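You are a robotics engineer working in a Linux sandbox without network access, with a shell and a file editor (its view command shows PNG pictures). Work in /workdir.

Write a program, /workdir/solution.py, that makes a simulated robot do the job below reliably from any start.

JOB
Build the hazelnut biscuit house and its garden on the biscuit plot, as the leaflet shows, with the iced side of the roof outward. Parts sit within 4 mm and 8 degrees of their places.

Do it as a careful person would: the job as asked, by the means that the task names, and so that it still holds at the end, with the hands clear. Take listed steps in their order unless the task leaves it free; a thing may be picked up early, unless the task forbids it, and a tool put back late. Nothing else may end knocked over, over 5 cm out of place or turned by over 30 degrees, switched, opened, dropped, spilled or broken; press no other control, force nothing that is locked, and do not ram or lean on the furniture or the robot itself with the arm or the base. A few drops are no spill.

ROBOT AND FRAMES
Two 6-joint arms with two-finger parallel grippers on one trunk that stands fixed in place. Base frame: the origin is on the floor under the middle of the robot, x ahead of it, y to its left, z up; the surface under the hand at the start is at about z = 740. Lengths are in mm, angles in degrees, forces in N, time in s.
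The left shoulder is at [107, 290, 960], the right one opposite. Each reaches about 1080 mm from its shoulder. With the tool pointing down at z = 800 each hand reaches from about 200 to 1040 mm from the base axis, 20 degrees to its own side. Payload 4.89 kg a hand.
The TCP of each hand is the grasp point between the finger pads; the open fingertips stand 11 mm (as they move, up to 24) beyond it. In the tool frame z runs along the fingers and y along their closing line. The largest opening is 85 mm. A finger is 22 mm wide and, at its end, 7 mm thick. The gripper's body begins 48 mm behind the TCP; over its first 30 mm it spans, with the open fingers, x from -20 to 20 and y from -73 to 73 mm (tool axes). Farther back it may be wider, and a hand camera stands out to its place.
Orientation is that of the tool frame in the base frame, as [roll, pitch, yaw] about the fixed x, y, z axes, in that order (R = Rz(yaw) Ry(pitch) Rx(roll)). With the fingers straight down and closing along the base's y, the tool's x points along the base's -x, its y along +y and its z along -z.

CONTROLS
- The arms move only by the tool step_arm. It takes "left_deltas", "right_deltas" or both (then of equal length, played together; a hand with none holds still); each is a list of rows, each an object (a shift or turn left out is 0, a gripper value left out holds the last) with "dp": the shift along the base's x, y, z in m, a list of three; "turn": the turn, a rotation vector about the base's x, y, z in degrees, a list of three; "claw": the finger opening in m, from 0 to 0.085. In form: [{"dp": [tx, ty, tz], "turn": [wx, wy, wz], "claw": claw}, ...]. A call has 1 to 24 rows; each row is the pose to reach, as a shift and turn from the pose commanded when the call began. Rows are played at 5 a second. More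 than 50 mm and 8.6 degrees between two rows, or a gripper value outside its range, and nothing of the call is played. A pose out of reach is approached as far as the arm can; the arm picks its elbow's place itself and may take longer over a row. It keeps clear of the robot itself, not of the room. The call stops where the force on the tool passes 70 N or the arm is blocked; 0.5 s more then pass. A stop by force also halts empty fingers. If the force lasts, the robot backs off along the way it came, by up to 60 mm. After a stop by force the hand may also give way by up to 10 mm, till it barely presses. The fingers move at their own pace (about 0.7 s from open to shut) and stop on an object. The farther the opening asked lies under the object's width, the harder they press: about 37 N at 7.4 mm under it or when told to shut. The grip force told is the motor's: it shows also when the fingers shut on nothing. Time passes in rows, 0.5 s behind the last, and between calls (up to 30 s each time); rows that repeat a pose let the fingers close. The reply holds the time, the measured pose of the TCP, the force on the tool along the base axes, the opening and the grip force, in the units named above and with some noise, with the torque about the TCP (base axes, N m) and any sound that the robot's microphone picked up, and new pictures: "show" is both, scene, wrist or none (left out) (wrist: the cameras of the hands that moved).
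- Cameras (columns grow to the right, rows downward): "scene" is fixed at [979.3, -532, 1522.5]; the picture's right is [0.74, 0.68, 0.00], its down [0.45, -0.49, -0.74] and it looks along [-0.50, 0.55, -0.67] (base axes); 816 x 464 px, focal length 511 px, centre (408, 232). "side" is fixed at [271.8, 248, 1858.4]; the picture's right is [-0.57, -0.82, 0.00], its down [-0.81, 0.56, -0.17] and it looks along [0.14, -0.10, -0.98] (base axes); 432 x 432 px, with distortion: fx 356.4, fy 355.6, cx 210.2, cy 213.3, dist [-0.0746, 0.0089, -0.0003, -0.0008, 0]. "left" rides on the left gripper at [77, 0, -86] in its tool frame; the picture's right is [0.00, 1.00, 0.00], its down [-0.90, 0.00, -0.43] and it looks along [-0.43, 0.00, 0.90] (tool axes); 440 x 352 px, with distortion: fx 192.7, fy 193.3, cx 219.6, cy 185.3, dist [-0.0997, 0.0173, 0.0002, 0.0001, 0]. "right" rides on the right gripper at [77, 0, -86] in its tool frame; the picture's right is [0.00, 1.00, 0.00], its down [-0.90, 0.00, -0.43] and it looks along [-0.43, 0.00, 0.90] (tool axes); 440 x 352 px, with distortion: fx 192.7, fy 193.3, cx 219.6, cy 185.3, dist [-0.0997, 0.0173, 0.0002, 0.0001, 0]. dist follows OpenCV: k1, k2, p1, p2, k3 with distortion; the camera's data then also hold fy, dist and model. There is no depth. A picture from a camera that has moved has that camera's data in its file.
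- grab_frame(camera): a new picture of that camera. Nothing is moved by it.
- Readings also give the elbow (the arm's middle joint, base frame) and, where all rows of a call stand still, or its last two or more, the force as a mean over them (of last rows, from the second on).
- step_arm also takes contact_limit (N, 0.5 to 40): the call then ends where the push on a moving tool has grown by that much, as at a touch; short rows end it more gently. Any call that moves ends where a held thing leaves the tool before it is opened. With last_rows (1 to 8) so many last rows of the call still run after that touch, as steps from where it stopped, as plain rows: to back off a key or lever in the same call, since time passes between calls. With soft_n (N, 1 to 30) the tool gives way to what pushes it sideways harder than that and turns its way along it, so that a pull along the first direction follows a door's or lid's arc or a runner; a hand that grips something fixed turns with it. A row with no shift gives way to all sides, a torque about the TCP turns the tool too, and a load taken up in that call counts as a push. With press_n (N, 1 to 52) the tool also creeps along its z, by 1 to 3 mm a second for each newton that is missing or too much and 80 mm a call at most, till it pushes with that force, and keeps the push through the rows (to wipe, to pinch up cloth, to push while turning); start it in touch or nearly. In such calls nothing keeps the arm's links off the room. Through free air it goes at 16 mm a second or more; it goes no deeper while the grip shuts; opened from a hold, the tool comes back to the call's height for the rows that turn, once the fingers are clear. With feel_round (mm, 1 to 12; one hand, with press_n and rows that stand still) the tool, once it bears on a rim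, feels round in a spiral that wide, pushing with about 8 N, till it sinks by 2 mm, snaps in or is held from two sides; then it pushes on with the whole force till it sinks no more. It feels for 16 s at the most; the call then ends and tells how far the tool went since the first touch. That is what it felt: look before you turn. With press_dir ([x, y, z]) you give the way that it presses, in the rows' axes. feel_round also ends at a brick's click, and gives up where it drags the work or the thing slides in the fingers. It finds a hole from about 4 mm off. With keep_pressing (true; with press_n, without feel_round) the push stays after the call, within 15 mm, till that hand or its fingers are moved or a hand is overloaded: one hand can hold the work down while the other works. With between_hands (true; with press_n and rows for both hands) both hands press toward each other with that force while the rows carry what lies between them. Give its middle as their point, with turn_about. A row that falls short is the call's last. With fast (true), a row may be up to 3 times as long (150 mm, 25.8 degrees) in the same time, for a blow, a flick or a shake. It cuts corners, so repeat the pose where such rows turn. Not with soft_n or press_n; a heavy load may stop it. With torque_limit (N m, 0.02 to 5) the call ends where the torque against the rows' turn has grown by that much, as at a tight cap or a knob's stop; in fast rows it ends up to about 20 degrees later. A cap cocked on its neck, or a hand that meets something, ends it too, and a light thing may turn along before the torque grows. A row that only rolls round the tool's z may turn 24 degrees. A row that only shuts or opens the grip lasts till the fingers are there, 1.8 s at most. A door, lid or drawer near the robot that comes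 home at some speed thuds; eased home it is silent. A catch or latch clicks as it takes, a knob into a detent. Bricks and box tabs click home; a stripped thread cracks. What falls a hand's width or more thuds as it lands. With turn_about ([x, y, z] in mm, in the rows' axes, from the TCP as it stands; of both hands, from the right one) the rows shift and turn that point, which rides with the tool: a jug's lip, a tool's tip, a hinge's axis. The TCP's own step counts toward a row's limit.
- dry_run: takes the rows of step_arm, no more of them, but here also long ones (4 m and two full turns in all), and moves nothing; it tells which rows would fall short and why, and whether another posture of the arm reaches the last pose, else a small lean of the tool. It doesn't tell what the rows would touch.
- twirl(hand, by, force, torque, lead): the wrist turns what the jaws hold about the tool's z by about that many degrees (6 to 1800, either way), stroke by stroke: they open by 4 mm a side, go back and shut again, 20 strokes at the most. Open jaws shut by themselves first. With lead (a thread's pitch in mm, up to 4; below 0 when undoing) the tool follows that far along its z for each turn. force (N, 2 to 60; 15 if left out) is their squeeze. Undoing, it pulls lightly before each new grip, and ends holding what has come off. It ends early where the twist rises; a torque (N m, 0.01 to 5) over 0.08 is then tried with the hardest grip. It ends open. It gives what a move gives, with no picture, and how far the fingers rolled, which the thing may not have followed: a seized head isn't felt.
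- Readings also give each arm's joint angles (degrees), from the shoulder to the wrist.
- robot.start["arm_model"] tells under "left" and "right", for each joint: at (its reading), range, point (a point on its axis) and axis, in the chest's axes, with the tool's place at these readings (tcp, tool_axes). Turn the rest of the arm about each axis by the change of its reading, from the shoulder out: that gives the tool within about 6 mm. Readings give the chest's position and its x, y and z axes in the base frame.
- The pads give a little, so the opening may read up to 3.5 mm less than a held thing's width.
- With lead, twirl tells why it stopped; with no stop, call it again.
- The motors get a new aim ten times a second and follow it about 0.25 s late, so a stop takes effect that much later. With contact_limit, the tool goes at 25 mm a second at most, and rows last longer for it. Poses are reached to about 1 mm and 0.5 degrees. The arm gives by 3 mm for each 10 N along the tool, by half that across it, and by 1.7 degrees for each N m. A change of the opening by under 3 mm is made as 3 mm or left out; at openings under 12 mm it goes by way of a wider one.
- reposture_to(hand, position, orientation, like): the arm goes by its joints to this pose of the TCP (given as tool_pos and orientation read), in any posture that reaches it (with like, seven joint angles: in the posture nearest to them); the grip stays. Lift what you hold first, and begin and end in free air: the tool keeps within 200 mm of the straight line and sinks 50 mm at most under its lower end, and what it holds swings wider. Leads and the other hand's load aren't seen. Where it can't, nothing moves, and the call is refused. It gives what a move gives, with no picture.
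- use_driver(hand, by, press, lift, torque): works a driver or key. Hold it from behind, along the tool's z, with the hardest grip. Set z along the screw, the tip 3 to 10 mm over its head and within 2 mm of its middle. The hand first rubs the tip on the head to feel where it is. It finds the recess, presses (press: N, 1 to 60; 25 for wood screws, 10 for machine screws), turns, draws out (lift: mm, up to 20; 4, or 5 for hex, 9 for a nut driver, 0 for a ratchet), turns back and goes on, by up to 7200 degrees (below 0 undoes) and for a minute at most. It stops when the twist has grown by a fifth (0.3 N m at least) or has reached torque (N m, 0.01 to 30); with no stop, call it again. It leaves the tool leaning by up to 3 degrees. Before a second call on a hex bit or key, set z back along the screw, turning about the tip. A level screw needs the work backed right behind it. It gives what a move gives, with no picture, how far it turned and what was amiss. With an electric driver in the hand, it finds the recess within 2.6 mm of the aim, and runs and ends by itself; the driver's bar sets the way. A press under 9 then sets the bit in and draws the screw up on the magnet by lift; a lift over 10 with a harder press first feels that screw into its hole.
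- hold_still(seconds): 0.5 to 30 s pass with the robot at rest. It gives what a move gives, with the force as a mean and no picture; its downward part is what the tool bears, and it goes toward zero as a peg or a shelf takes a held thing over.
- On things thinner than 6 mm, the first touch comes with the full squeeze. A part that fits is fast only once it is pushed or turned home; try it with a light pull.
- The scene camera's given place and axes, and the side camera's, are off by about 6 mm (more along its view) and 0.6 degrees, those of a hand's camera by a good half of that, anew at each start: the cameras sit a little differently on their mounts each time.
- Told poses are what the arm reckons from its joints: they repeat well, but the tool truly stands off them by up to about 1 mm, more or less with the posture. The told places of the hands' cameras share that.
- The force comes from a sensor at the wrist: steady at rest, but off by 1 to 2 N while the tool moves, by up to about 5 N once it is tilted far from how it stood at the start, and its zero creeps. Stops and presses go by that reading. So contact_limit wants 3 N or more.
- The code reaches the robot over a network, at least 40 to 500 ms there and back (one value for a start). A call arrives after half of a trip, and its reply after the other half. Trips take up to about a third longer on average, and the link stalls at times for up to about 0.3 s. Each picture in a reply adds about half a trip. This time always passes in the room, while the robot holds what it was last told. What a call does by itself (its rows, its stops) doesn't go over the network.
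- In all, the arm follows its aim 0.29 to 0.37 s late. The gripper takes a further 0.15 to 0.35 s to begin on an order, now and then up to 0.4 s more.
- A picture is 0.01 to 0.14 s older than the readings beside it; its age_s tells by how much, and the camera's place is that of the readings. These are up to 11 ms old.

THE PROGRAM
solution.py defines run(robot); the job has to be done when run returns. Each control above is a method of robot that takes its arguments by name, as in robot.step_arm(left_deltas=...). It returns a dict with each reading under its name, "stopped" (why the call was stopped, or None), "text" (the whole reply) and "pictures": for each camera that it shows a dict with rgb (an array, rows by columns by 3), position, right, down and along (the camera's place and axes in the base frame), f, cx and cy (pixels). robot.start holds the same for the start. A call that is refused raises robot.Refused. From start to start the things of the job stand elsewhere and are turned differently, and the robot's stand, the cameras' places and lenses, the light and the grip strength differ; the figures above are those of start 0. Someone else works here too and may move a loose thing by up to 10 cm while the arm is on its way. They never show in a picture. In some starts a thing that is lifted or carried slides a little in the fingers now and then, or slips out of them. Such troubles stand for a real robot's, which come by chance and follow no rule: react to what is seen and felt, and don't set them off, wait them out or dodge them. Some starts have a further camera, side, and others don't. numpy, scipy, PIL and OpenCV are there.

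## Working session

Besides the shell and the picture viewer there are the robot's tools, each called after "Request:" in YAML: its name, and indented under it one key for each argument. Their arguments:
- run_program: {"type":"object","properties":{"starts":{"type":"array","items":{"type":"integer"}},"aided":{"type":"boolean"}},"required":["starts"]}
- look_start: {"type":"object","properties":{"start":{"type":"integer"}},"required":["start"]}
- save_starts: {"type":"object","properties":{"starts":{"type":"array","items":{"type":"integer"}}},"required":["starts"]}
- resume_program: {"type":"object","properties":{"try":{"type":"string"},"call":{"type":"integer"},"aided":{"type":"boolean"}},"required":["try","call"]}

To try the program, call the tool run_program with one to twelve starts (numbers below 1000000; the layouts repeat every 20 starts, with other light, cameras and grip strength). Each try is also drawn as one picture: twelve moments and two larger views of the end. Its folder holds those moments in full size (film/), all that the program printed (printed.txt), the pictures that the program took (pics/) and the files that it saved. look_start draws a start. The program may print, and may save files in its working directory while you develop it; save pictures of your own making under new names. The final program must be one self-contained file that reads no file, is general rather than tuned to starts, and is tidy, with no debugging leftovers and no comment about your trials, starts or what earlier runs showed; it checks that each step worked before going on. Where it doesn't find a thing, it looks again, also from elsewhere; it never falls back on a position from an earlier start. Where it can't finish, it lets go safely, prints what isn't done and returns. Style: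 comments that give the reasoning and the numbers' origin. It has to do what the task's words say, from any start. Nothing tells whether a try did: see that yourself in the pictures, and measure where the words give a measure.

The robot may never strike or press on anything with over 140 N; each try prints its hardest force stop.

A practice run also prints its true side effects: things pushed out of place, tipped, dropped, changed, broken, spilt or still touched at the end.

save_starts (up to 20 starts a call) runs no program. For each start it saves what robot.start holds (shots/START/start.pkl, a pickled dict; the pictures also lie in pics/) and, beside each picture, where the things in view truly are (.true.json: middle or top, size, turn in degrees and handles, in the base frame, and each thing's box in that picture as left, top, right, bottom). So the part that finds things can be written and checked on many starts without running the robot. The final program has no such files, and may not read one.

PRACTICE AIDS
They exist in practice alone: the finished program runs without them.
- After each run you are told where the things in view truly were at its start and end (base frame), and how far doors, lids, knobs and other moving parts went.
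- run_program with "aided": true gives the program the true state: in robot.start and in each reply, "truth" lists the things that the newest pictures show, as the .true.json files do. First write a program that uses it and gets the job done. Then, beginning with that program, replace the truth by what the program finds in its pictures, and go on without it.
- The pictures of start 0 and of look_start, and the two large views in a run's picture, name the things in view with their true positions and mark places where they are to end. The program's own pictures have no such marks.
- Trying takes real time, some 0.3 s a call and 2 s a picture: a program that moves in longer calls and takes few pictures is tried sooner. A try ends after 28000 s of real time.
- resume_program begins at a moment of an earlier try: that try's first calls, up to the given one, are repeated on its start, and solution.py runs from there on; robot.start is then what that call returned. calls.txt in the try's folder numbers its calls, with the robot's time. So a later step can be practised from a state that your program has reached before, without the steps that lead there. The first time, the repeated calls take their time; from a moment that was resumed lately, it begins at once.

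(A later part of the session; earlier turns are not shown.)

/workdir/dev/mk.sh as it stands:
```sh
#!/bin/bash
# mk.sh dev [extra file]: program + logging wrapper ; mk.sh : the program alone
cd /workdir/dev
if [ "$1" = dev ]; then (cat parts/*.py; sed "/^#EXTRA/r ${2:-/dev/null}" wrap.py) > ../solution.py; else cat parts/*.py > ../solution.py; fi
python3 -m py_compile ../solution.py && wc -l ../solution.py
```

```bash
cd /workdir/dev; cat parts/40_arm.py; cat wrap.py; cat rs.py
```

```text
# ----------------------------------------------------------------------------- the arms

DOWN = frame(axes=np.diag([-1.0, 1.0, -1.0]))
CAMERA = frame((77, 0, -86), np.array([[0, 1, 0], [-0.9026, 0, -0.4306], [-0.4306, 0, 0.9026]]).T)
ROW_TIME = 0.2
TURN_SPEED = 40.0       # degrees a second, just under the 8.6 that a row may turn


class Trouble(Exception):
    """A step went wrong in a way that looking and trying again may mend."""


class Stuck(Exception):
    """Trying again has not helped."""


class Astray(Trouble):
    """A part is no longer where it was believed to be; `body` is that belief."""

    def __init__(self, why, body):
        super().__init__(why)
        self.body = body


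def stance_poses(stances):
    """Tool poses of stances: place, lean (a level rotation vector) and heading."""
    stances = np.atleast_2d(stances)
    zero = np.zeros(len(stances))
    spin = (Rotation.from_rotvec(np.c_[stances[:, 3:5], zero], degrees=True)
            * Rotation.from_rotvec(np.c_[zero, zero, stances[:, 5]], degrees=True))
    poses = np.tile(np.eye(4), (len(stances), 1, 1))
    poses[:, :3, :3], poses[:, :3, 3] = spin.as_matrix() @ DOWN[:3, :3], stances[:, :3]
    return poses


def paced(stances, speed):
    """Rows along a line of stances: easing in and out, and slow at bends, which the arm would cut."""
    def lengths(line):
        steps = np.diff(line, axis=0)
        spin = np.linalg.norm(steps[:, 3:5], axis=1) + abs(steps[:, 5])
        return steps, np.maximum(np.linalg.norm(steps[:, :3], axis=1), spin * speed / TURN_SPEED)

    def resampled(line, marks, at):
        return np.array([np.interp(at, marks, column) for column in line.T]).T

    stances = np.asarray(stances, float)
    run = np.append(0, np.cumsum(lengths(stances)[1] + 1e-6))
    dense = resampled(stances, run, np.linspace(0, run[-1], int(run[-1] / 3) + 3))
    steps, length = lengths(dense)
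    heading = steps[:, :3] / np.maximum(length, 1e-6)[:, None]
    bend = np.linalg.norm(np.diff(heading, axis=0), axis=1)
    limit = np.minimum(speed, np.r_[30, 60 / np.maximum(bend, 1e-3), 30])
    run = np.append(0, np.cumsum(length))
    limit = np.sqrt(np.min(limit[None] ** 2 + 2 * 500 * abs(run[:, None] - run[None]), axis=1))
    time = np.append(0, np.cumsum(2 * length / (limit[1:] + limit[:-1]) + 1e-9))
    return list(stance_poses(resampled(dense, time, np.linspace(0, time[-1], int(time[-1] / ROW_TIME) + 2)[1:])))


class Hand:
    """One arm with its gripper and camera.  All moves are reckoned from the measured pose."""

    def __init__(self, robot, side, readings):
        self.robot, self.side, self.readings = robot, side, readings
        self.sign = 1 if side == "left" else -1
        self.mount, self.tint = np.eye(4), np.zeros(2)
        self.load = None                            # the held part, posed in the tool frame
        self.home, self.firmness = None, 0.0        # the pose at which it was gripped, and the squeeze then
        model = robot.start["arm_model"][side]
        self.real = [k for k, axis in enumerate(model["axis"]) if any(axis)]
        self.at, self.ranges, self.pivots, self.axes = (
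            np.array(model[key], float)[self.real] for key in ("at", "range", "point", "axis"))
        self.chest = frame(readings["chest position"], np.array(readings["chest axes"], float).T)
        self.tool = frame(model["tcp"], np.array(model["tool_axes"], float).T)
        self.rest = stance_poses([350, 430 * self.sign, TABLE + 360, 0, 0, 0])[0]
        self.resting = self.figure(self.reach(self.rest))

    @property
    def pose(self):
        axes = Rotation.from_euler("xyz", self.readings[self.side + "_orientation"], degrees=True).as_matrix()
        return frame(self.readings[self.side + "_tool_pos"], axes)

    @property
    def opening(self):
        return self.readings[self.side + "_gripper_width"]

    @property
    def squeeze(self):
        return self.readings[self.side + "_gripper_force"]

    @property
    def joints(self):
        return np.array(self.readings[self.side + "_joint angles"], float)[self.real]

    @property
    def parked(self):
        return np.linalg.norm((self.pose - self.rest)[:3, 3]) < 20

    def chain(self, joints):
        """The tool's pose, and a point on each joint's axis with that axis."""
        pose, pivots, axes = self.chest, [], []
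        for pivot, axis, angle in zip(self.pivots, self.axes, joints - self.at):
            pivots.append(carry(pose, pivot))
            axes.append(pose[:3, :3] @ axis)
            spin = turn(*(axis * angle))
            pose = pose @ frame(pivot - spin[:3, :3] @ pivot, spin[:3, :3])
        return pose @ self.tool, np.array(pivots), np.array(axes)

    def reach(self, pose):
        """Joint angles for a pose in the start's posture, or None."""
        joints = self.at.copy()
        for _ in range(30):
            tool, pivots, axes = self.chain(joints)
            spin = cv2.Rodrigues(pose[:3, :3] @ tool[:3, :3].T)[0].ravel()
            miss = np.append((pose[:3, 3] - tool[:3, 3]) / 300, spin)
            if abs(miss).max() < 0.004:
                joints[5] = (joints[5] + 180) % 360 - 180
                return joints
            slopes = np.hstack([np.cross(axes, tool[:3, 3] - pivots) / 300, axes]).T
            step = np.degrees(np.linalg.solve(slopes.T @ slopes + 1e-3 * np.eye(6), slopes.T @ miss))
            joints = joints + step / max(1.0, abs(step[:5]).max() / 25, abs(step[5]) / 60)
        return None

    def solve(self, pose):
        """Those joint angles, unless they come near a limit.

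        The arm is unsteady with the elbow stretched or the wrist's axes in line, and it meets
        itself with the elbow folded or the shoulder far back.
        """
        joints = self.reach(pose)
        if joints is None or (joints < self.ranges[:, 0] + 2.5).any() or (joints > self.ranges[:, 1] - 2.5).any():
            return None
        return joints if 10 < joints[2] < 152 and 22 < abs(joints[4]) < 158 and joints[1] > -50 else None

    def strain(self, *poses):
        """0 for poses in easy reach, more as the elbow stretches or the last joint nears its stop."""
        joints = [self.solve(pose) for pose in poses]
        if any(angles is None for angles in joints):
            return np.inf
        return max(max(40 - angles[2], 0) / 4 + max(abs(angles[5]) - 150, 0) / 4 for angles in joints)

    def figure(self, joints):
        """Points along the arm from the elbow to the gripper, and points on the gripper."""
        tool, pivots, _ = self.chain(joints)
        corners = [*pivots[2:5], pivots[5] - 100 * tool[:3, 2], pivots[5]]
        links = [np.linspace(a, b, int(np.linalg.norm(b - a) / 35) + 2) for a, b in zip(corners, corners[1:])]
        return np.vstack(links), carry(tool, gripper_points(40)[::5])

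    def bodies(self, pose=None):
        """The hand and what it holds."""
        pose = self.pose if pose is None else pose
        held = [] if self.load is None else [self.load.at(pose @ self.load.pose)]
        return held + [Body("hand", shape, pose) for shape in gripper_shapes(round(self.opening))]

    def stance(self, pose=None):
        """A pose as a stance, its heading counted so that the last joint stays off its stop."""
        joints = self.joints if pose is None else self.solve(pose)
        if joints is None:
            raise Trouble("out of reach")
        pose = self.pose if pose is None else pose
        axis = np.cross([0, 0, 1], -pose[:3, 2])
        lean = unit(axis) * np.degrees(np.arctan2(np.linalg.norm(axis), -pose[2, 2]))
        level = turn(*-lean) @ pose @ DOWN
        heading, near = np.degrees(np.arctan2(level[1, 0], level[0, 0])), self.sign * (joints[5] - joints[0])
        return np.r_[pose[:3, 3], lean[:2], near + (heading - near + 180) % 360 - 180]

    @property
    def held(self):
        return self.load.at(self.pose @ self.load.pose)

    @property
    def depth(self):
        """How far the held part reaches up between the fingers."""
        points = carry(self.load.pose, self.load.shape.points)
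        return fingertip(self.opening) - points[abs(points[:, 0]) < 14, 2].min(initial=20.0)

    def rows(self, poses, claw=None):
        steps = [between(self.pose, pose) for pose in poses]
        grip = {} if claw is None else {"claw": min(float(claw), 85.0) / 1000}
        return {self.side + "_deltas": [{"dp": (by / 1000).tolist(), "turn": spin.tolist(), **grip}
                                        for by, spin in steps]}

    def gets_through(self, poses):
        """Whether the robot would take these poses without meeting itself."""
        poses = [poses[round(k)] for k in np.linspace(0, len(poses) - 1, min(len(poses), 24))]
        return "fall short" not in self.robot.dry_run(**self.rows(poses))["text"]

    def follow(self, poses, claw=None, **options):
        """Plays rows; False if a touch or an overload ended them."""
        for first in range(0, len(poses), 24):
            try:
                self.readings.update(self.robot.step_arm(**self.rows(poses[first:first + 24], claw), **options))
            except self.robot.Refused as refusal:
                raise Trouble(f"a move was refused ({refusal})") from refusal
            stopped = self.readings["stopped"]
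            if self.load is not None and ("left the tool" in str(stopped) or self.squeeze < (self.firmness - 1) / 5):
                body, self.load = self.held, None
                raise Astray(f"the {body.kind} slipped out of the fingers", body)
            if stopped:
                return False
        return True

    def along(self, stances, speed, claw=None):
        rows = paced(stances, speed)
        if not self.follow(rows + rows[-1:], claw):
            done = np.argmin([np.linalg.norm(np.hstack(between(self.pose, row))) for row in rows])
            self.follow(rows[:done][::-1][:8])
            raise Trouble("the arm was stopped on its way")
        if np.linalg.norm(between(self.pose, rows[-1])[0]) > 6:
            raise Trouble("the arm fell short")

    def straight(self, *poses, speed=100.0, claw=None):
        self.along([self.stance()] + [self.stance(pose) for pose in poses], speed, claw)

    def feel(self, *legs, limit=4.0):
        """Goes straight to each (pose, speed) till it touches something; True if it got through untouched.

        A stop takes 0.3 s and the arm pushes back with 3.3 N a millimetre, so each 10 mm/s
        may add 10 N to the limit.
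        """
        rows = [self.pose]
        for goal, speed in legs:
            start = rows[-1]
            by, spin = between(start, goal)
            count = int(max(np.linalg.norm(by) / (speed * ROW_TIME), np.linalg.norm(spin) / 2)) + 1
            rows += [moved(start, by * k / count, spin * k / count) for k in range(1, count + 1)]
        return self.follow(rows[1:], contact_limit=limit)

    def fingers(self, claw):
        self.load = None
        for _ in range(3):                          # a part that the pads touch and lose ends the call early
            if self.follow([self.pose] * 2, claw):
                return

    def view(self, picture=None):
        picture = picture or self.robot.grab_frame(camera=self.side)["pictures"][self.side]
        return View(picture, self.mount, [(self.pose, self.opening)], self.tint)


def viewpoint(target, distance, heading=0.0, lean=(0, 0), above=18.0):
    """The tool pose that has a target in the clear upper part of its camera's picture."""
    pose = stance_poses([0, 0, 0, *lean, heading])[0]
    sight = carry(pose @ CAMERA @ turn(above), [0, 0, distance])
    return moved(pose, np.asarray(target) - sight)

# development wrapper: logging and recording around the real program
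import sys, pickle, traceback, time, os
np.set_printoptions(precision=2, suppress=True, linewidth=200)
LOG=open('log.txt','w'); EVENTS=[]; STATE={}
def log(*a):
    b=STATE.get('b'); print('%7.1f'%(b.hands[0].readings['clock'] if b else 0),*a,file=LOG); LOG.flush()
def snapshot(b):
    s=b.scene
    return dict(plot=s.plot,built={k.name:v for k,v in s.built.items()},racks=list(s.racks),packed=[[(x.kind,x.pose) for x in p] for p in s.packed],
                loose=[(x.kind,x.pose) for x in s.loose],lost=[(x.kind,x.pose) for x in s.lost],mounts=[h.mount for h in b.hands],tints=[h.tint for h in b.hands],loads=[h.load and (h.load.kind,h.load.pose) for h in b.hands])
def callers(n=4):
    return [f.name for f in traceback.extract_stack()[:-2] if f.name not in ('wrapped','<listcomp>','<genexpr>')][-n:]
class Proxy:
    def __init__(s,r): s.r=r; s.start=r.start; s.Refused=r.Refused; s.n=0
    def __getattr__(s,name):
        def wrapped(**kw):
            rep=getattr(s.r,name)(**kw); s.n+=1
            if name=='step_arm':
                side='left' if 'left_deltas' in kw else 'right'; rows=kw[side+'_deltas']
                log('   #%d'%s.n,side[0],'/'.join(callers(3)),len(rows),'dp',np.array(rows[-1]['dp'])*1000,{k:v for k,v in kw.items() if 'deltas' not in k} or '','->',np.array(rep[side+'_tool_pos']),np.array(rep[side+'_orientation']),'F',np.array(rep[side+'_force']),'w',rep[side+'_gripper_width'],rep[side+'_gripper_force'],rep['stopped'] or '', [l for l in rep['text'].split('\n') if 'sound' in l or 'heard' in l] or '')
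            if rep.get('pictures'):
                b=STATE['b']
                for cam,p in rep['pictures'].items():
                    q=dict(p); q['rgb']=cv2.imencode('.png',np.asarray(p['rgb'],np.uint8))[1].tobytes()
                    EVENTS.append(dict(call=s.n,cam=cam,picture=q,readings={k:v for k,v in b.hands[0].readings.items() if k not in('pictures','arm_model','text','truth')},truth=rep.get('truth'),state=snapshot(b),by=callers(),step=STATE.get('step')))
                    STATE['truth']=rep.get('truth')
                    log('   #%d'%s.n,'picture',len(EVENTS)-1,cam,'/'.join(callers()))
            return rep
        return wrapped
def patch(cls,name,after=None,before=None):
    old=getattr(cls,name)
    def wrapped(self,*a,**k):
        if before: before(self,*a,**k)
        r=old(self,*a,**k)
        if after: after(r,self,*a,**k)
        return r
    setattr(cls,name,wrapped)
patch(Arms,'__init__',after=lambda r,b,*a:STATE.update(b=b))
patch(Builder,'build',before=lambda b,step,*a:(STATE.update(step=step.name),log('=====',step.name)))
patch(Fit,'refine',after=lambda r,f,*a,**k:log('  fit',callers(3),f.first[0].kind,len(f.first),'step',f.step[:6],f.step[6:] if f.step[6:].any() else '','sup %.2f seen %.0f'%(f.support,f.seen)) if 'locate' not in callers(3) else None)
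patch(Trouble,'__init__',before=lambda t,*a:log('!!!!! TROUBLE',a[0]) if a[0]!='out of reach' or 'direct' not in callers(6) else None)
_print=print
def print(*a,**k):
    if k: _print(*a,**k)
    else: log('NOTE',*a); STATE['notes']=STATE.get('notes',0)+1; _print(*a) if STATE['notes']<1 or a[0][:3] in('Not','The','EXC','Sto') and 'is not seen' not in a[0] else None
_icing=icing
def icing(*a):
    r=_icing(*a); log('  icing',r); return r
TRUE={'wall':'biscuit wall','roof':'roof panel','foot':'fir tree foot','crown':'fir tree crown','post':'gate post','fence':'biscuit fence'}
def _accepted(r,b,views,lost,seen):
    t=[np.array(x['centre'])-seen.centre for x in STATE.get('truth') or [] if x['name']==TRUE.get(seen.kind,seen.kind)]
    log('NOTE found',seen.kind,seen.centre.round(),'up',seen.pose[2,:3].round(2),'err',min(t,key=np.linalg.norm).round(1) if t else None,'pictures to',len(EVENTS)-1)
patch(Eyes,'accept',after=_accepted)
patch(Planner,'relay',after=lambda r,b,*a:'would_serve' in callers(3) or log('NOTE relay',r and (r[0].hand.side,round(r[0].grasp.width,1),r[0].grasp.approach.round(1),r[1].tool[:3,3].round())))
#EXTRA
_run=run
def run(robot):
    try: _run(Proxy(robot))
    except BaseException:
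        log(traceback.format_exc()); print('EXC at',STATE.get('step'),traceback.format_exc()[-300:])
    finally:
        if STATE.get('given'): _print('given up',STATE['given'])
        pickle.dump(dict(events=EVENTS,start={k:v for k,v in robot.start.items() if k!='pictures'}),open('events.pkl','wb'))
# rs.py case [n steps] : builds a program that goes on from a recorded picture
import sys,base64,zlib,os
from dv import *
r,i=sys.argv[1].split(':'); i=int(i); r=r.replace('s','_start'); E=retint(Ev(r)); e=E.ev[i]; n=int(sys.argv[2]) if len(sys.argv)>2 else 1
blob=base64.b85encode(zlib.compress(pickle.dumps(dict(state=e['state'],step=e['step'],readings=e['readings'],model=E.start['arm_model'])))).decode()
open('ex_resume.py','w').write('''import base64,zlib
SAVED=pickle.loads(zlib.decompress(base64.b85decode(%r)))
_init=Arms.__init__
def init(b,robot):
    robot.start={**SAVED['readings'],**robot.start,'arm_model':SAVED['model']}; _init(b,robot)
Arms.__init__=init
def survey(b):
    st=SAVED['state']; sc=b.scene; sc.plot=st['plot']; sc.racks=list(st['racks'])
    sc.built={[x for x in STEPS if x.name==k][0]:v for k,v in st['built'].items()}
    sc.packed=[[part(*x) for x in p] for p in st['packed']]; sc.loose=[Body(x[0],SHAPES[x[0].replace('junk ','')],x[1]) for x in st['loose']]; sc.lost=[part(*x) for x in st['lost']][:1]
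    for h,m,t,l in zip(b.hands,st['mounts'],st['tints'],st['loads']): h.mount=m; h.tint=t; h.load=l and part(*l); h.home=h.pose
    k=[x.name for x in STEPS].index(SAVED['step']); STEPS[:]=[x for j,x in enumerate(STEPS) if x in sc.built or k<=j<k+%d]; STATE['step']=SAVED['step']
Eyes.survey=survey
'''%(blob,n))
os.system('./mk.sh dev ex_resume.py'); print(r,'call',e['call'])
```

```bash
cd /workdir/dev; cat parts/80_build.py; cat parts/70_move.py; cat parts/25_fit.py
```

```text
# ----------------------------------------------------------------------------- building

# Where to try, across and along the pads, after landing on a rim.  Slots are 1 mm wider than the
# panels and their tabs are chamfered lengthwise; the rods have half a millimetre all round.
PANEL_PROBES = [(0, 0), (0, 0), (0.7, 0), (-0.7, 0), (0, 1.2), (0, -1.2), (1.4, 0), (-1.4, 0), (0.9, 1.5),
                (-0.9, -1.5), (0.9, -1.5), (-0.9, 1.5), (2.1, 0), (-2.1, 0), (0, 3), (0, -3), (0, 0)]
ROD_PROBES = [(0, 0), (0, 1.1), (0, -1.1), (0.9, 0.55), (-0.9, -0.55), (0.9, -0.55), (-0.9, 0.55), (0, 0),
              *ring(0, 0, 2.0, 10), (0, 0), *ring(0, 0, 3.0, 14)]
# The squeeze that is enough for the hollow wafer rods, and how far under their width the jaws may be asked.
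GRIPS = {"roll": (0.75, 1.3), "chimney": (1.9, 1.6)}


class Builder(Planner):
    def grip(self, hand, kind, grasp):
        """Closes the jaws a little more at each try, till they hold the part lightly.

        Asked a millimetre under a thing's width they give 2 to 5 N.  From about 1.4 mm on they may
        give eight times that, and biscuit dents at 27 N: so only weak jaws are asked for more.
        """
        # The pads end short of the tips, and these are 4 mm farther apart: that tells on a flat part's edges.
        edgewise = grasp.width > RODS.get(kind, 7.0)
        enough, most = GRIPS.get(kind, (3.0, 7.5 if edgewise else 3.5))
        under, last = 1.0, -1.0
        while True:
            hand.fingers(grasp.width - under)
            if hand.squeeze < last + 0.5:           # the first tries also push the part to the middle
                under += 0.5 if edgewise and hand.squeeze < 0.3 else 0.25
            last = hand.squeeze
            if last > enough or under > most:
                hand.firmness = last
                return last > enough / 2 and hand.opening < grasp.width + 3
            hand.fingers(min(grasp.open, grasp.width + 7))

    def close_on(self, hand, grasp, body, probes=(0,)):
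        """Goes in along a grasp's approach and grips; where a finger lands on something, it tries a little aside."""
        above, tool = hand.pose, body.pose @ grasp.pose
        for aside in probes:
            goal = tool @ shift(y=aside)
            hand.feel((grasp.backed(goal, 9), 20), (goal, 20 if len(probes) == 1 else 10), limit=4)
            if np.linalg.norm((hand.pose - goal)[:3, 3]) < 2:
                break
            hand.straight(above, speed=40)
        else:
            raise Trouble(f"the fingers met something on their way to the {body.kind}")
        if not self.grip(hand, body.kind, grasp):
            hand.fingers(grasp.open)
            hand.straight(above)
            raise Trouble(f"the {body.kind} was not gripped")
        # The pads square the part up; only within their plane does it stay as it stood.
        meant = inverse(grasp.pose)
        by, spin = between(meant, inverse(hand.pose) @ body.pose)
        hand.load, hand.home = part(body.kind, moved(meant, by * (1, 0, 1), spin * (0, 1, 0))), hand.pose

    def seize(self, hold, body):
        """Looks closely at a part in a rack, or at a loose one, then comes down on it and grips it."""
        scene, (_, hand, grasp, tool) = self.scene, hold
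        rack, entry = scene.rack_of(body)
        self.failed.append(tool)
        views = self.close_views(hand, tool, grasp.open)
        if not views:
            raise Trouble(f"there is no view of the {body.kind}")
        fit = self.fit_spare(views, body)
        if fit.support < 0.3:
            if entry is not None and self.rack_has_moved(rack):
                raise Trouble("the rack has been moved")
            raise Astray(f"the {body.kind} is not where it was", body)
        seen, obstacles = body.at(fit.pose), scene.among(scene.bodies([body]))
        if entry is None:
            body.pose = seen.pose = settled(seen, obstacles).pose
        elif body.kind == "roof" and icing(views, seen, obstacles.bodies) < -0.05:
            entry.pose = entry.pose @ turn(z=180)
            raise Trouble("the roof panel faces the other way")
        tool = seen.pose @ grasp.pose
        if obstacles.clearance(tool, grasp.open) < -1:
            why = f"there is no room for the fingers at the {body.kind}"
            raise Trouble(why) if entry is None else Astray(why, body)
        self.travel(hand, grasp.backed(tool, grasp.stand_off(body.kind)), grasp.open)
        self.close_on(hand, grasp, seen, (0, 1, -1, 2, -2, 3.2, -3.2) if entry is None else (0,))
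        self.failed.pop()
        scene.take(body)

    def pick(self, hold, body):
        """Grips a part and lifts it: straight up, unless it lies under something."""
        hand, loose = hold.hand, body in self.scene.loose
        self.seize(hold, body)
        obstacles, points = self.scene.obstacles(), carry(hand.held.pose, body.shape.points)

        def room(way):
            return way[2] + sum(min(3.0, obstacles.clearance(moved(hand.pose, by * way), hand.opening),
                                    *(other.distance(points + by * way).min() for other in obstacles.bodies))
                                for by in (5, 12, 22, 35))

        ways = [UP, -hand.pose[:3, 2]] + [unit(np.append(aside, 1)) for aside in ring(0, 0, 1, 8)]
        hand.straight(moved(hand.pose, (max(ways, key=room) if loose else UP) * max(hand.depth + 13, 30)), speed=60)

    def hand_over(self, choice, placings):
        """Passes a held part to the other hand, planning anew if it has swung in the fingers; gives the placing."""
        for _ in range(3):
            _, give, take, placing = choice
            giver, taker, kind = give.hand, take.hand, give.hand.load.kind
            self.bring(giver, give.tool)
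            views = self.close_views(taker, take.tool, take.grasp.open)
            fit = self.fit_held(views, giver) if views else None
            if fit is None or credence(fit) < 0.55:
                raise Trouble(f"the {kind} is not clearly seen in the hand")
            giver.load.pose, tool = inverse(giver.pose) @ fit.pose, fit.pose @ take.grasp.pose
            grasp = give.grasp.turned(inverse(give.grasp.pose @ giver.load.pose))
            if np.linalg.norm(between(take.tool, tool)[1]) < 12 and room_beside(grasp, take.grasp) > 1:
                above = take.grasp.backed(tool, take.grasp.stand_off(kind))
                taker.straight(above @ shift(z=-15), above, claw=take.grasp.open)
                self.close_on(taker, take.grasp, giver.held)
                giver.fingers(grasp.open)
                clear = grasp.backed(giver.pose, grasp.stand_off(kind) + 10)
                giver.straight(clear, clear @ shift(z=-70), speed=80)
                return placing
            self.park(taker)
            choice = self.relay(giver.held, [give._replace(grasp=grasp)], placings)
            if choice is None:
                break
        raise Trouble(f"the {kind} cannot be handed over as it hangs")

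    def fetch(self, step):
        """Gets a spare part into a hand so that it can be placed; fallen ones first, as they lie in the way."""
        scene = self.scene
        spares = [body for body in scene.spares() if body.kind == step.kind]
        fallen = sorted((body for body in spares if body in scene.loose), key=lambda body: -body.centre[2])[:1]
        placings = self.placings(step, fallen)
        self.make_room(part(step.kind, scene.plot @ step.release), 4 if placings else 35, fallen)
        choice = self.direct(fallen or spares, placings)
        if choice is None and fallen:
            body = fallen[0]
            for hand in self.hands:
                self.park(hand)
            passing = self.relay(body, self.rescues(body), placings)
            if passing is not None:
                self.pick(passing[0], body)
                return self.hand_over(passing, placings)
            self.make_room(body, 30, fallen)
            if scene.ground()[1].distance(body.centre) > 35:        # off the plot it can wait till its like are used
                choice = self.direct([spare for spare in spares if spare is not body], self.placings(step))
            if choice is None:
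                self.move_aside(body, placings)
                raise Astray(f"no hold fits on the {body.kind} as it lies", body)
        if choice is None:
            raise Trouble(f"no hold fits on the {step.kind}")
        body, pick, placing = choice
        self.pick(pick, body)
        return placing

    def make_room(self, body, margin, spared):
        """Moves other fallen parts away from a part or a place."""
        scene = self.scene
        for other in scene.loose:
            own = [step for step in STEPS if step.kind == other.kind and step not in scene.built]
            if own and other not in spared and other.distance(carry(body.pose, body.shape.points)).min() < margin:
                self.move_aside(other, self.placings(own[0], [other]))

    def move_aside(self, body, placings):
        """Lays a loose part down at a better spot, or slides it there; that ends the try, as it has to be seen anew."""
        for hand in self.hands:
            self.park(hand)
        choice = self.clearing(body, self.rescues(body), placings)
        if choice is not None:
            pick, spot = choice
            self.pick(pick, body)
            pick.hand.home = spot
            raise Trouble(f"the {body.kind} has to be laid down at a better spot")
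        choice = self.sliding(body, placings)
        if choice is not None:
            self.slide(body, *choice)
            raise Astray(f"the {body.kind} had to be slid to a better spot", body)

    def slide(self, body, hand, tool, by):
        """Presses lightly on a part with the fingertips and draws it along; rubber grips it better than the table."""
        self.travel(hand, tool @ shift(z=-25), TIP_GAP)
        hand.feel((tool @ shift(z=-5), 20), (tool @ shift(z=10), 8), limit=3)
        start, rows = hand.pose, int(np.linalg.norm(by) / 6) + 1
        hand.follow([moved(start, by * k / rows) for k in range(rows + 1)], press_n=4, press_dir=[0, 0, -1])
        body.pose = moved(body.pose, (hand.pose - start)[:3, 3] * (1, 1, 0))
        hand.straight(moved(hand.pose, UP * 30), speed=60)

    def insert(self, hand, step, target):
        """Lowers the held part into its place; where it lands on a rim, it tries a little to the side."""
        out, shut, guessed, nearly = self.scene.plot[:3, :3] @ step.way_out, hand.opening, 0.0, 0
        # The camera of the other hand can tell how a panel sits in the fingers, but the dark door
        # hardly shows against them.
        watched = step.kind not in RODS and step.kind != "door"

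        def left():
            # A roof panel that lands on its pegs gives way by prying the jaws apart, 2.4 mm for each one.
            pried = 2.4 * max(hand.opening - shut, 0) if step.kind == "roof" else 0
            return (hand.held.pose - target)[:3, 3] @ out + pried

        for a, b in ROD_PROBES if step.kind in RODS else PANEL_PROBES:
            goal = target @ inverse(hand.load.pose)
            if self.scene.obstacles().clearance(goal, shut) < -4:
                raise Trouble(f"the {step.kind} has slid too far in the fingers")
            goal = moved(goal, a * goal[:3, 1] + b * unit(np.cross(goal[:3, 1], out)))
            # Slowly where the rim would be met, since a hard touch pushes the part up between the pads.
            hand.feel((moved(goal, out * (step.entry + 3)), 20), (moved(goal, out * (step.entry - 2.5)), 5),
                      (moved(goal, -out * (1.5 + min(abs(guessed), 3))), 12), limit=3)
            if left() < min(2.0, step.entry / 4) or step.entry == 0:
                return
            if step.kind == "roof":
                hand.straight(moved(hand.pose, out * (step.entry + 4)), speed=40)
                self.watch(hand)
                continue
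            measured = watched and self.watch(hand)
            if not measured and left() > step.entry - 2.5:
                # Taken for the rim, the touch tells how far the part has slid.
                guessed += left() - step.entry
                hand.load.pose = inverse(hand.pose) @ moved(hand.held.pose, out * (step.entry - left()))
            elif 2 < left() < step.entry - 2.5:
                hand.feel((moved(hand.pose, -out * (left() + 1)), 10), limit=8)
                if measured:
                    self.watch(hand)
            # If it stops twice in its slot, just short of home, the look after letting go decides.
            nearly += left() < min(6.5, step.entry - 2.5)
            if left() < 2.5 or nearly > 1:
                return
            hand.straight(moved(hand.pose, out * max(step.entry + 3 - left(), 12)), speed=40)
        raise Trouble(f"the {step.name} does not go in")

    def let_go(self, hand, slack):
        depth = hand.depth
        hand.fingers(hand.opening + slack)
        self.park(self.other(hand))                 # it may have been watching from close by
        hand.straight(hand.pose @ shift(z=-depth - 12), speed=40)

    def put_down(self, hand):
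        """Sets a held part down where it was gripped, or under that spot, and counts it as lost."""
        try:
            hand.straight(moved(hand.pose, UP * (hand.depth + 20)), speed=60)
            self.bring(hand, moved(hand.home, UP * 30))
        except Astray:
            raise
        except Trouble as trouble:
            print(f"Setting the {hand.load.kind} down where the hand is: {trouble}.")
        lowest = carry(hand.held.pose, hand.load.shape.points)[:, 2].min()
        hand.feel((moved(hand.pose, UP * (TABLE - lowest)), 15), limit=3)
        self.scene.lost.append(hand.held)
        self.let_go(hand, 7)

    def free_hands(self):
        """After a trouble: takes the empty hands out of the way, the higher one first, and sets down what is held."""
        for hand in sorted(self.hands, key=lambda hand: (hand.load is not None, -hand.pose[2, 3])):
            if hand.load is not None:
                self.put_down(hand)
            if hand.opening < 78:
                hand.fingers(hand.opening + 5)
            self.back_off(hand)
            if not self.other(hand).parked:
                self.park(hand)

    def build(self, step):
        scene, plan = self.scene, step.after(self.scene.built)
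        _, hand, grasp, tool = self.fetch(plan)
        # The symmetric twin of the place that suits this hold, and the part as that twin sees it.
        target = inverse(scene.plot) @ tool @ inverse(grasp.pose)
        hand.load.pose = min((hand.load.pose @ flip for flip in symmetries(hand.load)),
                             key=lambda pose: abs((pose @ grasp.pose)[:3, :3] - np.eye(3)).sum())
        above = scene.plot[:3, :3] @ step.way_out * (plan.entry + max(hand.depth + 5, 16))
        try:
            self.bring(hand, moved(scene.plot @ target @ inverse(hand.load.pose), above))
            in_sight = self.sight_plot([hand.view()], [hand.held])
            if in_sight:
< truncated lines 268-285 >
...   self.review(views)

    def work(self):
        """Does the leaflet's steps in their order; a part that falls is found and picked up again."""
        scene, tries, upset, checked = self.scene, collections.Counter(), False, False

        def attempt(task, most):
            tries[task] += 1
            if tries[task] > most:
                raise Stuck
            return tries[task] - 1

        while True:
            step = scene.step
            try:
                if upset:
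                    attempt(("free", step), 40)
                    self.free_hands()
                    upset = False
                if scene.lost:
                    self.find(scene.lost[-1], attempt((scene.lost[-1], tries[step]), 3))
                elif step is not None:
                    fallen = [body for body in scene.loose if body.kind == step.kind]
                    if attempt(step, 15) % 4 == 3 and fallen:
                        raise Astray(f"the {step.kind} may not lie as it was seen", fallen[0])
                    self.build(step)
                    checked = False
                elif not checked:
                    self.check(45 + 45 * attempt("check", 6))
                    checked = True
                else:
                    return
            except Trouble as trouble:
                print(f"{'Last check' if step is None else step.name.capitalize()}: {trouble}.")
                if isinstance(trouble, Astray):
                    scene.mislay(trouble.body)
                upset = True

    def withdraw(self):
        """Sets down what is still held and takes both hands away."""
        for _ in range(3):
            try:
                if any(hand.load is not None for hand in self.hands):
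                    self.free_hands()
                for hand in self.hands:
                    self.park(hand)
                return
            except Trouble as trouble:
                print(f"Withdrawing: {trouble}.")


def run(robot):
    builder = Builder(robot)
    try:
        builder.survey()
        builder.work()
    except Stuck:
        print("Giving up after repeated tries.")
    except Trouble as trouble:
        print(f"Giving up: {trouble}.")
    builder.withdraw()
    missing = [step.name for step in STEPS if step not in builder.scene.built]
    print("Not done: " + ", ".join(missing) + "." if missing else "The house and its garden are built.")

# ----------------------------------------------------------------------------- both arms together

LINK_RADIUS = 55.0


def apart(figure, other_figure):
    """The least gap between two arms, or between an arm and the other's gripper."""
    (links, gripper), (other_links, other_gripper) = figure, other_figure
    return min(cdist(links, other_links).min() - LINK_RADIUS, cdist(links, other_gripper).min(),
               cdist(other_links, gripper).min()) - LINK_RADIUS


class Arms:
    """As a rule one arm works while the other is parked; where both are out, every way is checked against the other."""

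    def __init__(self, robot):
        readings = dict(robot.start)
        self.robot, self.scene = robot, Scene()
        self.hands = [Hand(robot, side, readings) for side in ("right", "left")]

    def other(self, hand):
        return self.hands[hand is self.hands[0]]

    def elbow_room(self, hand, pose):
        """How far an arm at a pose would be from the other one as that stands now."""
        joints, other = hand.reach(pose), self.other(hand)
        return -np.inf if joints is None else apart(hand.figure(joints), other.figure(other.joints))

    def way(self, hand, pose, claw=None, room=25.0):
        """A way for an empty hand over all that stands on the table and round the other arm, or None."""
        other, opening, obstacles = self.other(hand), max(hand.opening, claw or 0), self.scene.obstacles()
        start, goal = hand.stance(), hand.stance(pose)
        if other.parked:
            return obstacles.free_way(start, goal, opening)
        near = self.scene.among(other.bodies())
        least = min(8.0, near.clearance(hand.pose, opening) - 1)
        room = min(room, self.elbow_room(hand, hand.pose) - 3, self.elbow_room(hand, pose) - 3)
        closer = min(start, goal, key=lambda stance: np.linalg.norm(stance[:3] - other.pose[:3, 3]))
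        back, home = -stance_poses(closer)[0, :3, 2], np.array([0, 150 * hand.sign, 50])
        for detour in (0 * UP, 100 * back, 120 * UP, home, 200 * back, home + (-120, 0, 50), home + (120, 0, 50)):
            via = closer + np.append(detour, (0, 0, 0))
            way = np.vstack([obstacles.free_way(start, via, opening), obstacles.free_way(via, goal, opening)])
            poses = paced(way, 100)
            if (hand.solve(stance_poses(via)[0]) is not None
                    and all(near.clearance(pose, opening) >= least for pose in poses)
                    and all(self.elbow_room(hand, pose) >= room for pose in poses) and hand.gets_through(poses)):
                return way
        return None

    def travel(self, hand, pose, claw=None):
        way = self.way(hand, pose, claw)
        if way is None:
            raise Trouble("one arm is in the other's way")
        hand.along(way, 200, claw)

    def park(self, hand):
        """Takes an empty hand away to its own side; if the other one bars the way, that goes first."""
        other = self.other(hand)
        if hand.load is None and not hand.parked:
            if other.load is None and not other.parked and self.way(hand, hand.rest, 85) is None:
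                self.travel(other, other.rest, 85)
            self.travel(hand, hand.rest, 85)

    def bring(self, hand, pose):
        self.park(self.other(hand))
        hand.along(self.scene.obstacles().low_way(hand, pose), 120)

    def back_off(self, hand):
        """Draws an empty hand back along its fingers and up, away from whatever lies about them."""
        back, room = hand.pose @ shift(z=-45), min(25.0, self.elbow_room(hand, hand.pose))
        poses = [pose for pose in (back, moved(back, 40 * UP))
                 if hand.solve(pose) is not None and self.elbow_room(hand, pose) >= room]
        if hand.pose[2, 3] < TABLE + 220 and poses and hand.gets_through(poses):
            hand.straight(*poses, speed=60)

    def usable(self, hand, pose, opening, obstacles, gap):
        joints = hand.solve(pose)
        if joints is None or obstacles.clearance(pose, opening) < gap:
            return False
        figure = hand.figure(joints)
        return obstacles.arm_clear(figure[0]) and apart(figure, self.other(hand).resting) > 25

FAINT = ("golden", "pale")      # too like the plot or the wood to go by colour alone: any edge counts


class Outline:
    """The edge points of a body that a view shows, in the body's frame.

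    A part counts with its silhouette only, since its faces differ little in shade; the
    plot counts with all rims of its top, since its slots are dark from every side.
    """

    def __init__(self, view, body, others):
        shape, eye = body.shape, view.pose[:3, 3]
        sight = carry(inverse(body.pose), eye) - shape.points
        is_plot = shape is BISCUIT
        if is_plot:
            keep, outward = shape.normals_a[:, 2] > 0.5, shape.normals_b
        else:
            keep = (shape.normals_a * sight).sum(1) * (shape.normals_b * sight).sum(1) < 0
            outward = shape.normals_a + shape.normals_b
        points, tangents, outward, sight = (a[keep] for a in (shape.points, shape.tangents, outward, sight))
        aside = unit(np.cross(tangents, sight))
        aside *= np.sign((aside * outward).sum(1))[:, None]
        depth = np.linalg.norm(sight, axis=1)
        aside *= depth[:, None] / view.focal[0]                     # about one pixel

        pixels = view.project(carry(body.pose, points))
        along = view.project(carry(body.pose, points + tangents)) - pixels
        normals = unit(along[:, ::-1] * [1, -1])
        normals *= np.sign(((view.project(carry(body.pose, points + aside)) - pixels) * normals).sum(1))[:, None]
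        keep = lookup(view.clear, pixels) > 0.9

        bodies = [Body("board", BOARD, body.pose) if is_plot else body] + others
        hues = np.array([b.shape.colour for b in bodies] + [None], object)
        inner_depth, _ = first_hits(others, eye, unit(carry(body.pose, points - aside) - eye))
        outer_depth, outer = first_hits(bodies, eye, unit(carry(body.pose, points + 2 * aside) - eye))
        keep &= np.minimum(inner_depth, outer_depth) > depth - 2
        if is_plot:                                 # only against the dark board is a rim sharp
            keep &= np.array([b.shape is BOARD for b in bodies] + [False])[outer]
        else:
            # The shadows between the racks' rails look like biscuit, so edges there are left out.
            keep &= (hues[outer] != shape.colour) & (hues[outer] != "rail")
        self.view, self.body = view, body
        self.points, self.normals = points[keep], normals[keep]
        # Points crowd on foreshortened edges; under 3 pixels apart they tell the same.
        self.weights = np.minimum(np.linalg.norm(along[keep], axis=1), 1.0)

    def contrast(self, poses):
        """For each pose of the body, how much more the inside is like it than the outside."""
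        likeness = self.view.likeness(self.body.shape.colour)
        pixels = self.view.project(self.points @ np.swapaxes(poses[:, :3, :3], 1, 2) + poses[:, None, :3, 3])
        step = 1.5 * self.normals
        score = lookup(likeness, pixels - step) - lookup(likeness, pixels + step)
        if self.body.shape.colour in FAINT:
            jump = lookup(self.view.rgb, pixels - step) - lookup(self.view.rgb, pixels + step)
            score = score / 2 + np.minimum(np.linalg.norm(jump, axis=-1) / 80, 0.5)
        return score @ self.weights

    def find(self, pixels, reach):
        """The edge next to each pixel, along its normal, and whether there is one."""
        steps = span(reach + 2, 0.5)
        spots = pixels[:, None] + self.normals[:, None] * steps[:, None]
        sideways = self.normals[:, None, ::-1] * [1, -1]
        colours = sum(lookup(self.view.rgb, spots + k * sideways) for k in (-0.7, 0, 0.7)) / 3
        like = lookup(self.view.likeness(self.body.shape.colour), spots)
        strength = np.linalg.norm(colours[:, 2:] + np.roll(colours, -1, 1)[:, 2:]
                                  - colours[:, :-2] - np.roll(colours, 1, 1)[:, :-2], axis=2)[:, 2:-2] / 3
        before, here, after = strength[:, :-2], strength[:, 1:-1], strength[:, 2:]
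        falls = (like[:, :-6] - like[:, 6:])[:, 1:-1]
        if self.body.shape.colour in FAINT:
            falls = np.maximum(falls, 0) + 0.3
        merit = ((here >= before) & (here > after) & (here > 5) & (falls > 0.15)) * falls * np.sqrt(here)
        merit = merit * np.exp(-0.5 * (steps[4:-4] / reach) ** 2)
        rows, best = np.arange(len(pixels)), merit.argmax(1)
        a, b, c = before[rows, best], here[rows, best], after[rows, best]
        offset = steps[4:-4][best] + 0.25 * np.clip((a - c) / np.minimum(a - 2 * b + c, -1e-6), -1, 1)
        return pixels + self.normals * offset[:, None], merit[rows, best] > 0


class Fit:
    """Moves a rigid group of bodies till their edges lie on those in the views."""

    def __init__(self, views, bodies, others=(), about=None):
        self.views, self.first = views, pieces(bodies)
        self.others = pieces([b for b in others if b not in bodies])
        self.about = frame(bodies[0].centre, bodies[0].pose[:3, :3]) if about is None else about
        self.step = np.zeros(12)                    # of the group about `about`, of the camera
        self.support = self.seen = 0.0

    def change(self, step=None):
        return self.about @ nudge((self.step if step is None else step)[:6]) @ inverse(self.about)

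    @property
    def pose(self):
        return self.change() @ self.first[0].pose

    def outlines(self):
        bodies = [b.at(self.change() @ b.pose) for b in self.first]
        return [(old, Outline(view, new, [b for b in bodies if b is not new] + self.others))
                for view in self.views for old, new in zip(self.first, bodies)]

    def search(self, *ranges):
        """Tries every step of a grid (six lists of values) and takes the best."""
        steps = self.step[:6] + grid(*ranges)
        changes = np.tile(np.eye(4), (len(steps), 1, 1))
        changes[:, :3, :3] = Rotation.from_rotvec(steps[:, 3:], degrees=True).as_matrix()
        changes[:, :3, 3] = steps[:, :3]
        changes = self.about @ changes @ inverse(self.about)
        scores = sum(outline.contrast(changes @ body.pose) for body, outline in self.outlines())
        self.step[:6] = steps[np.argmax(scores)]
        return self

    def refine(self, spread, reaches=(3, 2, 1.5), mount=(0,) * 6):
        """Robust least squares; `spread` is how far each of the six steps may be off, 0 holds it.

        Afterwards `seen` is the length of outline in view, in points, and `support` the share
        of it that has an edge within a pixel.
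        """
        spread = np.array([*spread, *mount], float)
        free, prior = np.flatnonzero(spread), self.step.copy()
        for reach in reaches:
            outlines = [(body, outline) for body, outline in self.outlines() if len(outline.points)]
            if not outlines:
                self.support = self.seen = 0.0
                return self

            def pixels(step):
                change, camera = self.change(step), nudge(step[6:])
                return [o.view.project(carry(change @ body.pose, o.points), o.view.pose @ camera)
                        for body, o in outlines]

            edges, found = (np.concatenate(a) for a in zip(
                *(o.find(p, reach) for (_, o), p in zip(outlines, pixels(self.step)))))
            normals, weights = (np.concatenate(a) for a in zip(*((o.normals, o.weights) for _, o in outlines)))

            def misses(step):
                return ((np.concatenate(pixels(step)) - edges) * normals).sum(1)

            miss = misses(self.step)
            slopes = np.array([(misses(self.step + 0.05 * np.eye(12)[k]) - miss) / 0.05 for k in free])
            slopes, update = slopes.reshape(len(free), len(miss)), np.zeros(len(free))
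            for scale in np.array([1.0, 0.6, 0.4, 0.3, 0.25]) * reach:
                # Neighbouring points share their errors, so each counts as good to one pixel only.
                trust = slopes * weights * found / (1 + ((miss + update @ slopes) / scale) ** 2) ** 2
                stiffness = 1 / spread[free] ** 2
                update = np.linalg.solve(trust @ slopes.T + np.diag(stiffness),
                                         stiffness * (prior - self.step)[free] - trust @ miss)
            self.step[free] += update
            self.seen = weights.sum()
            self.support = weights @ (found & (abs(miss + update @ slopes) < 1.0)) / self.seen
        return self
```

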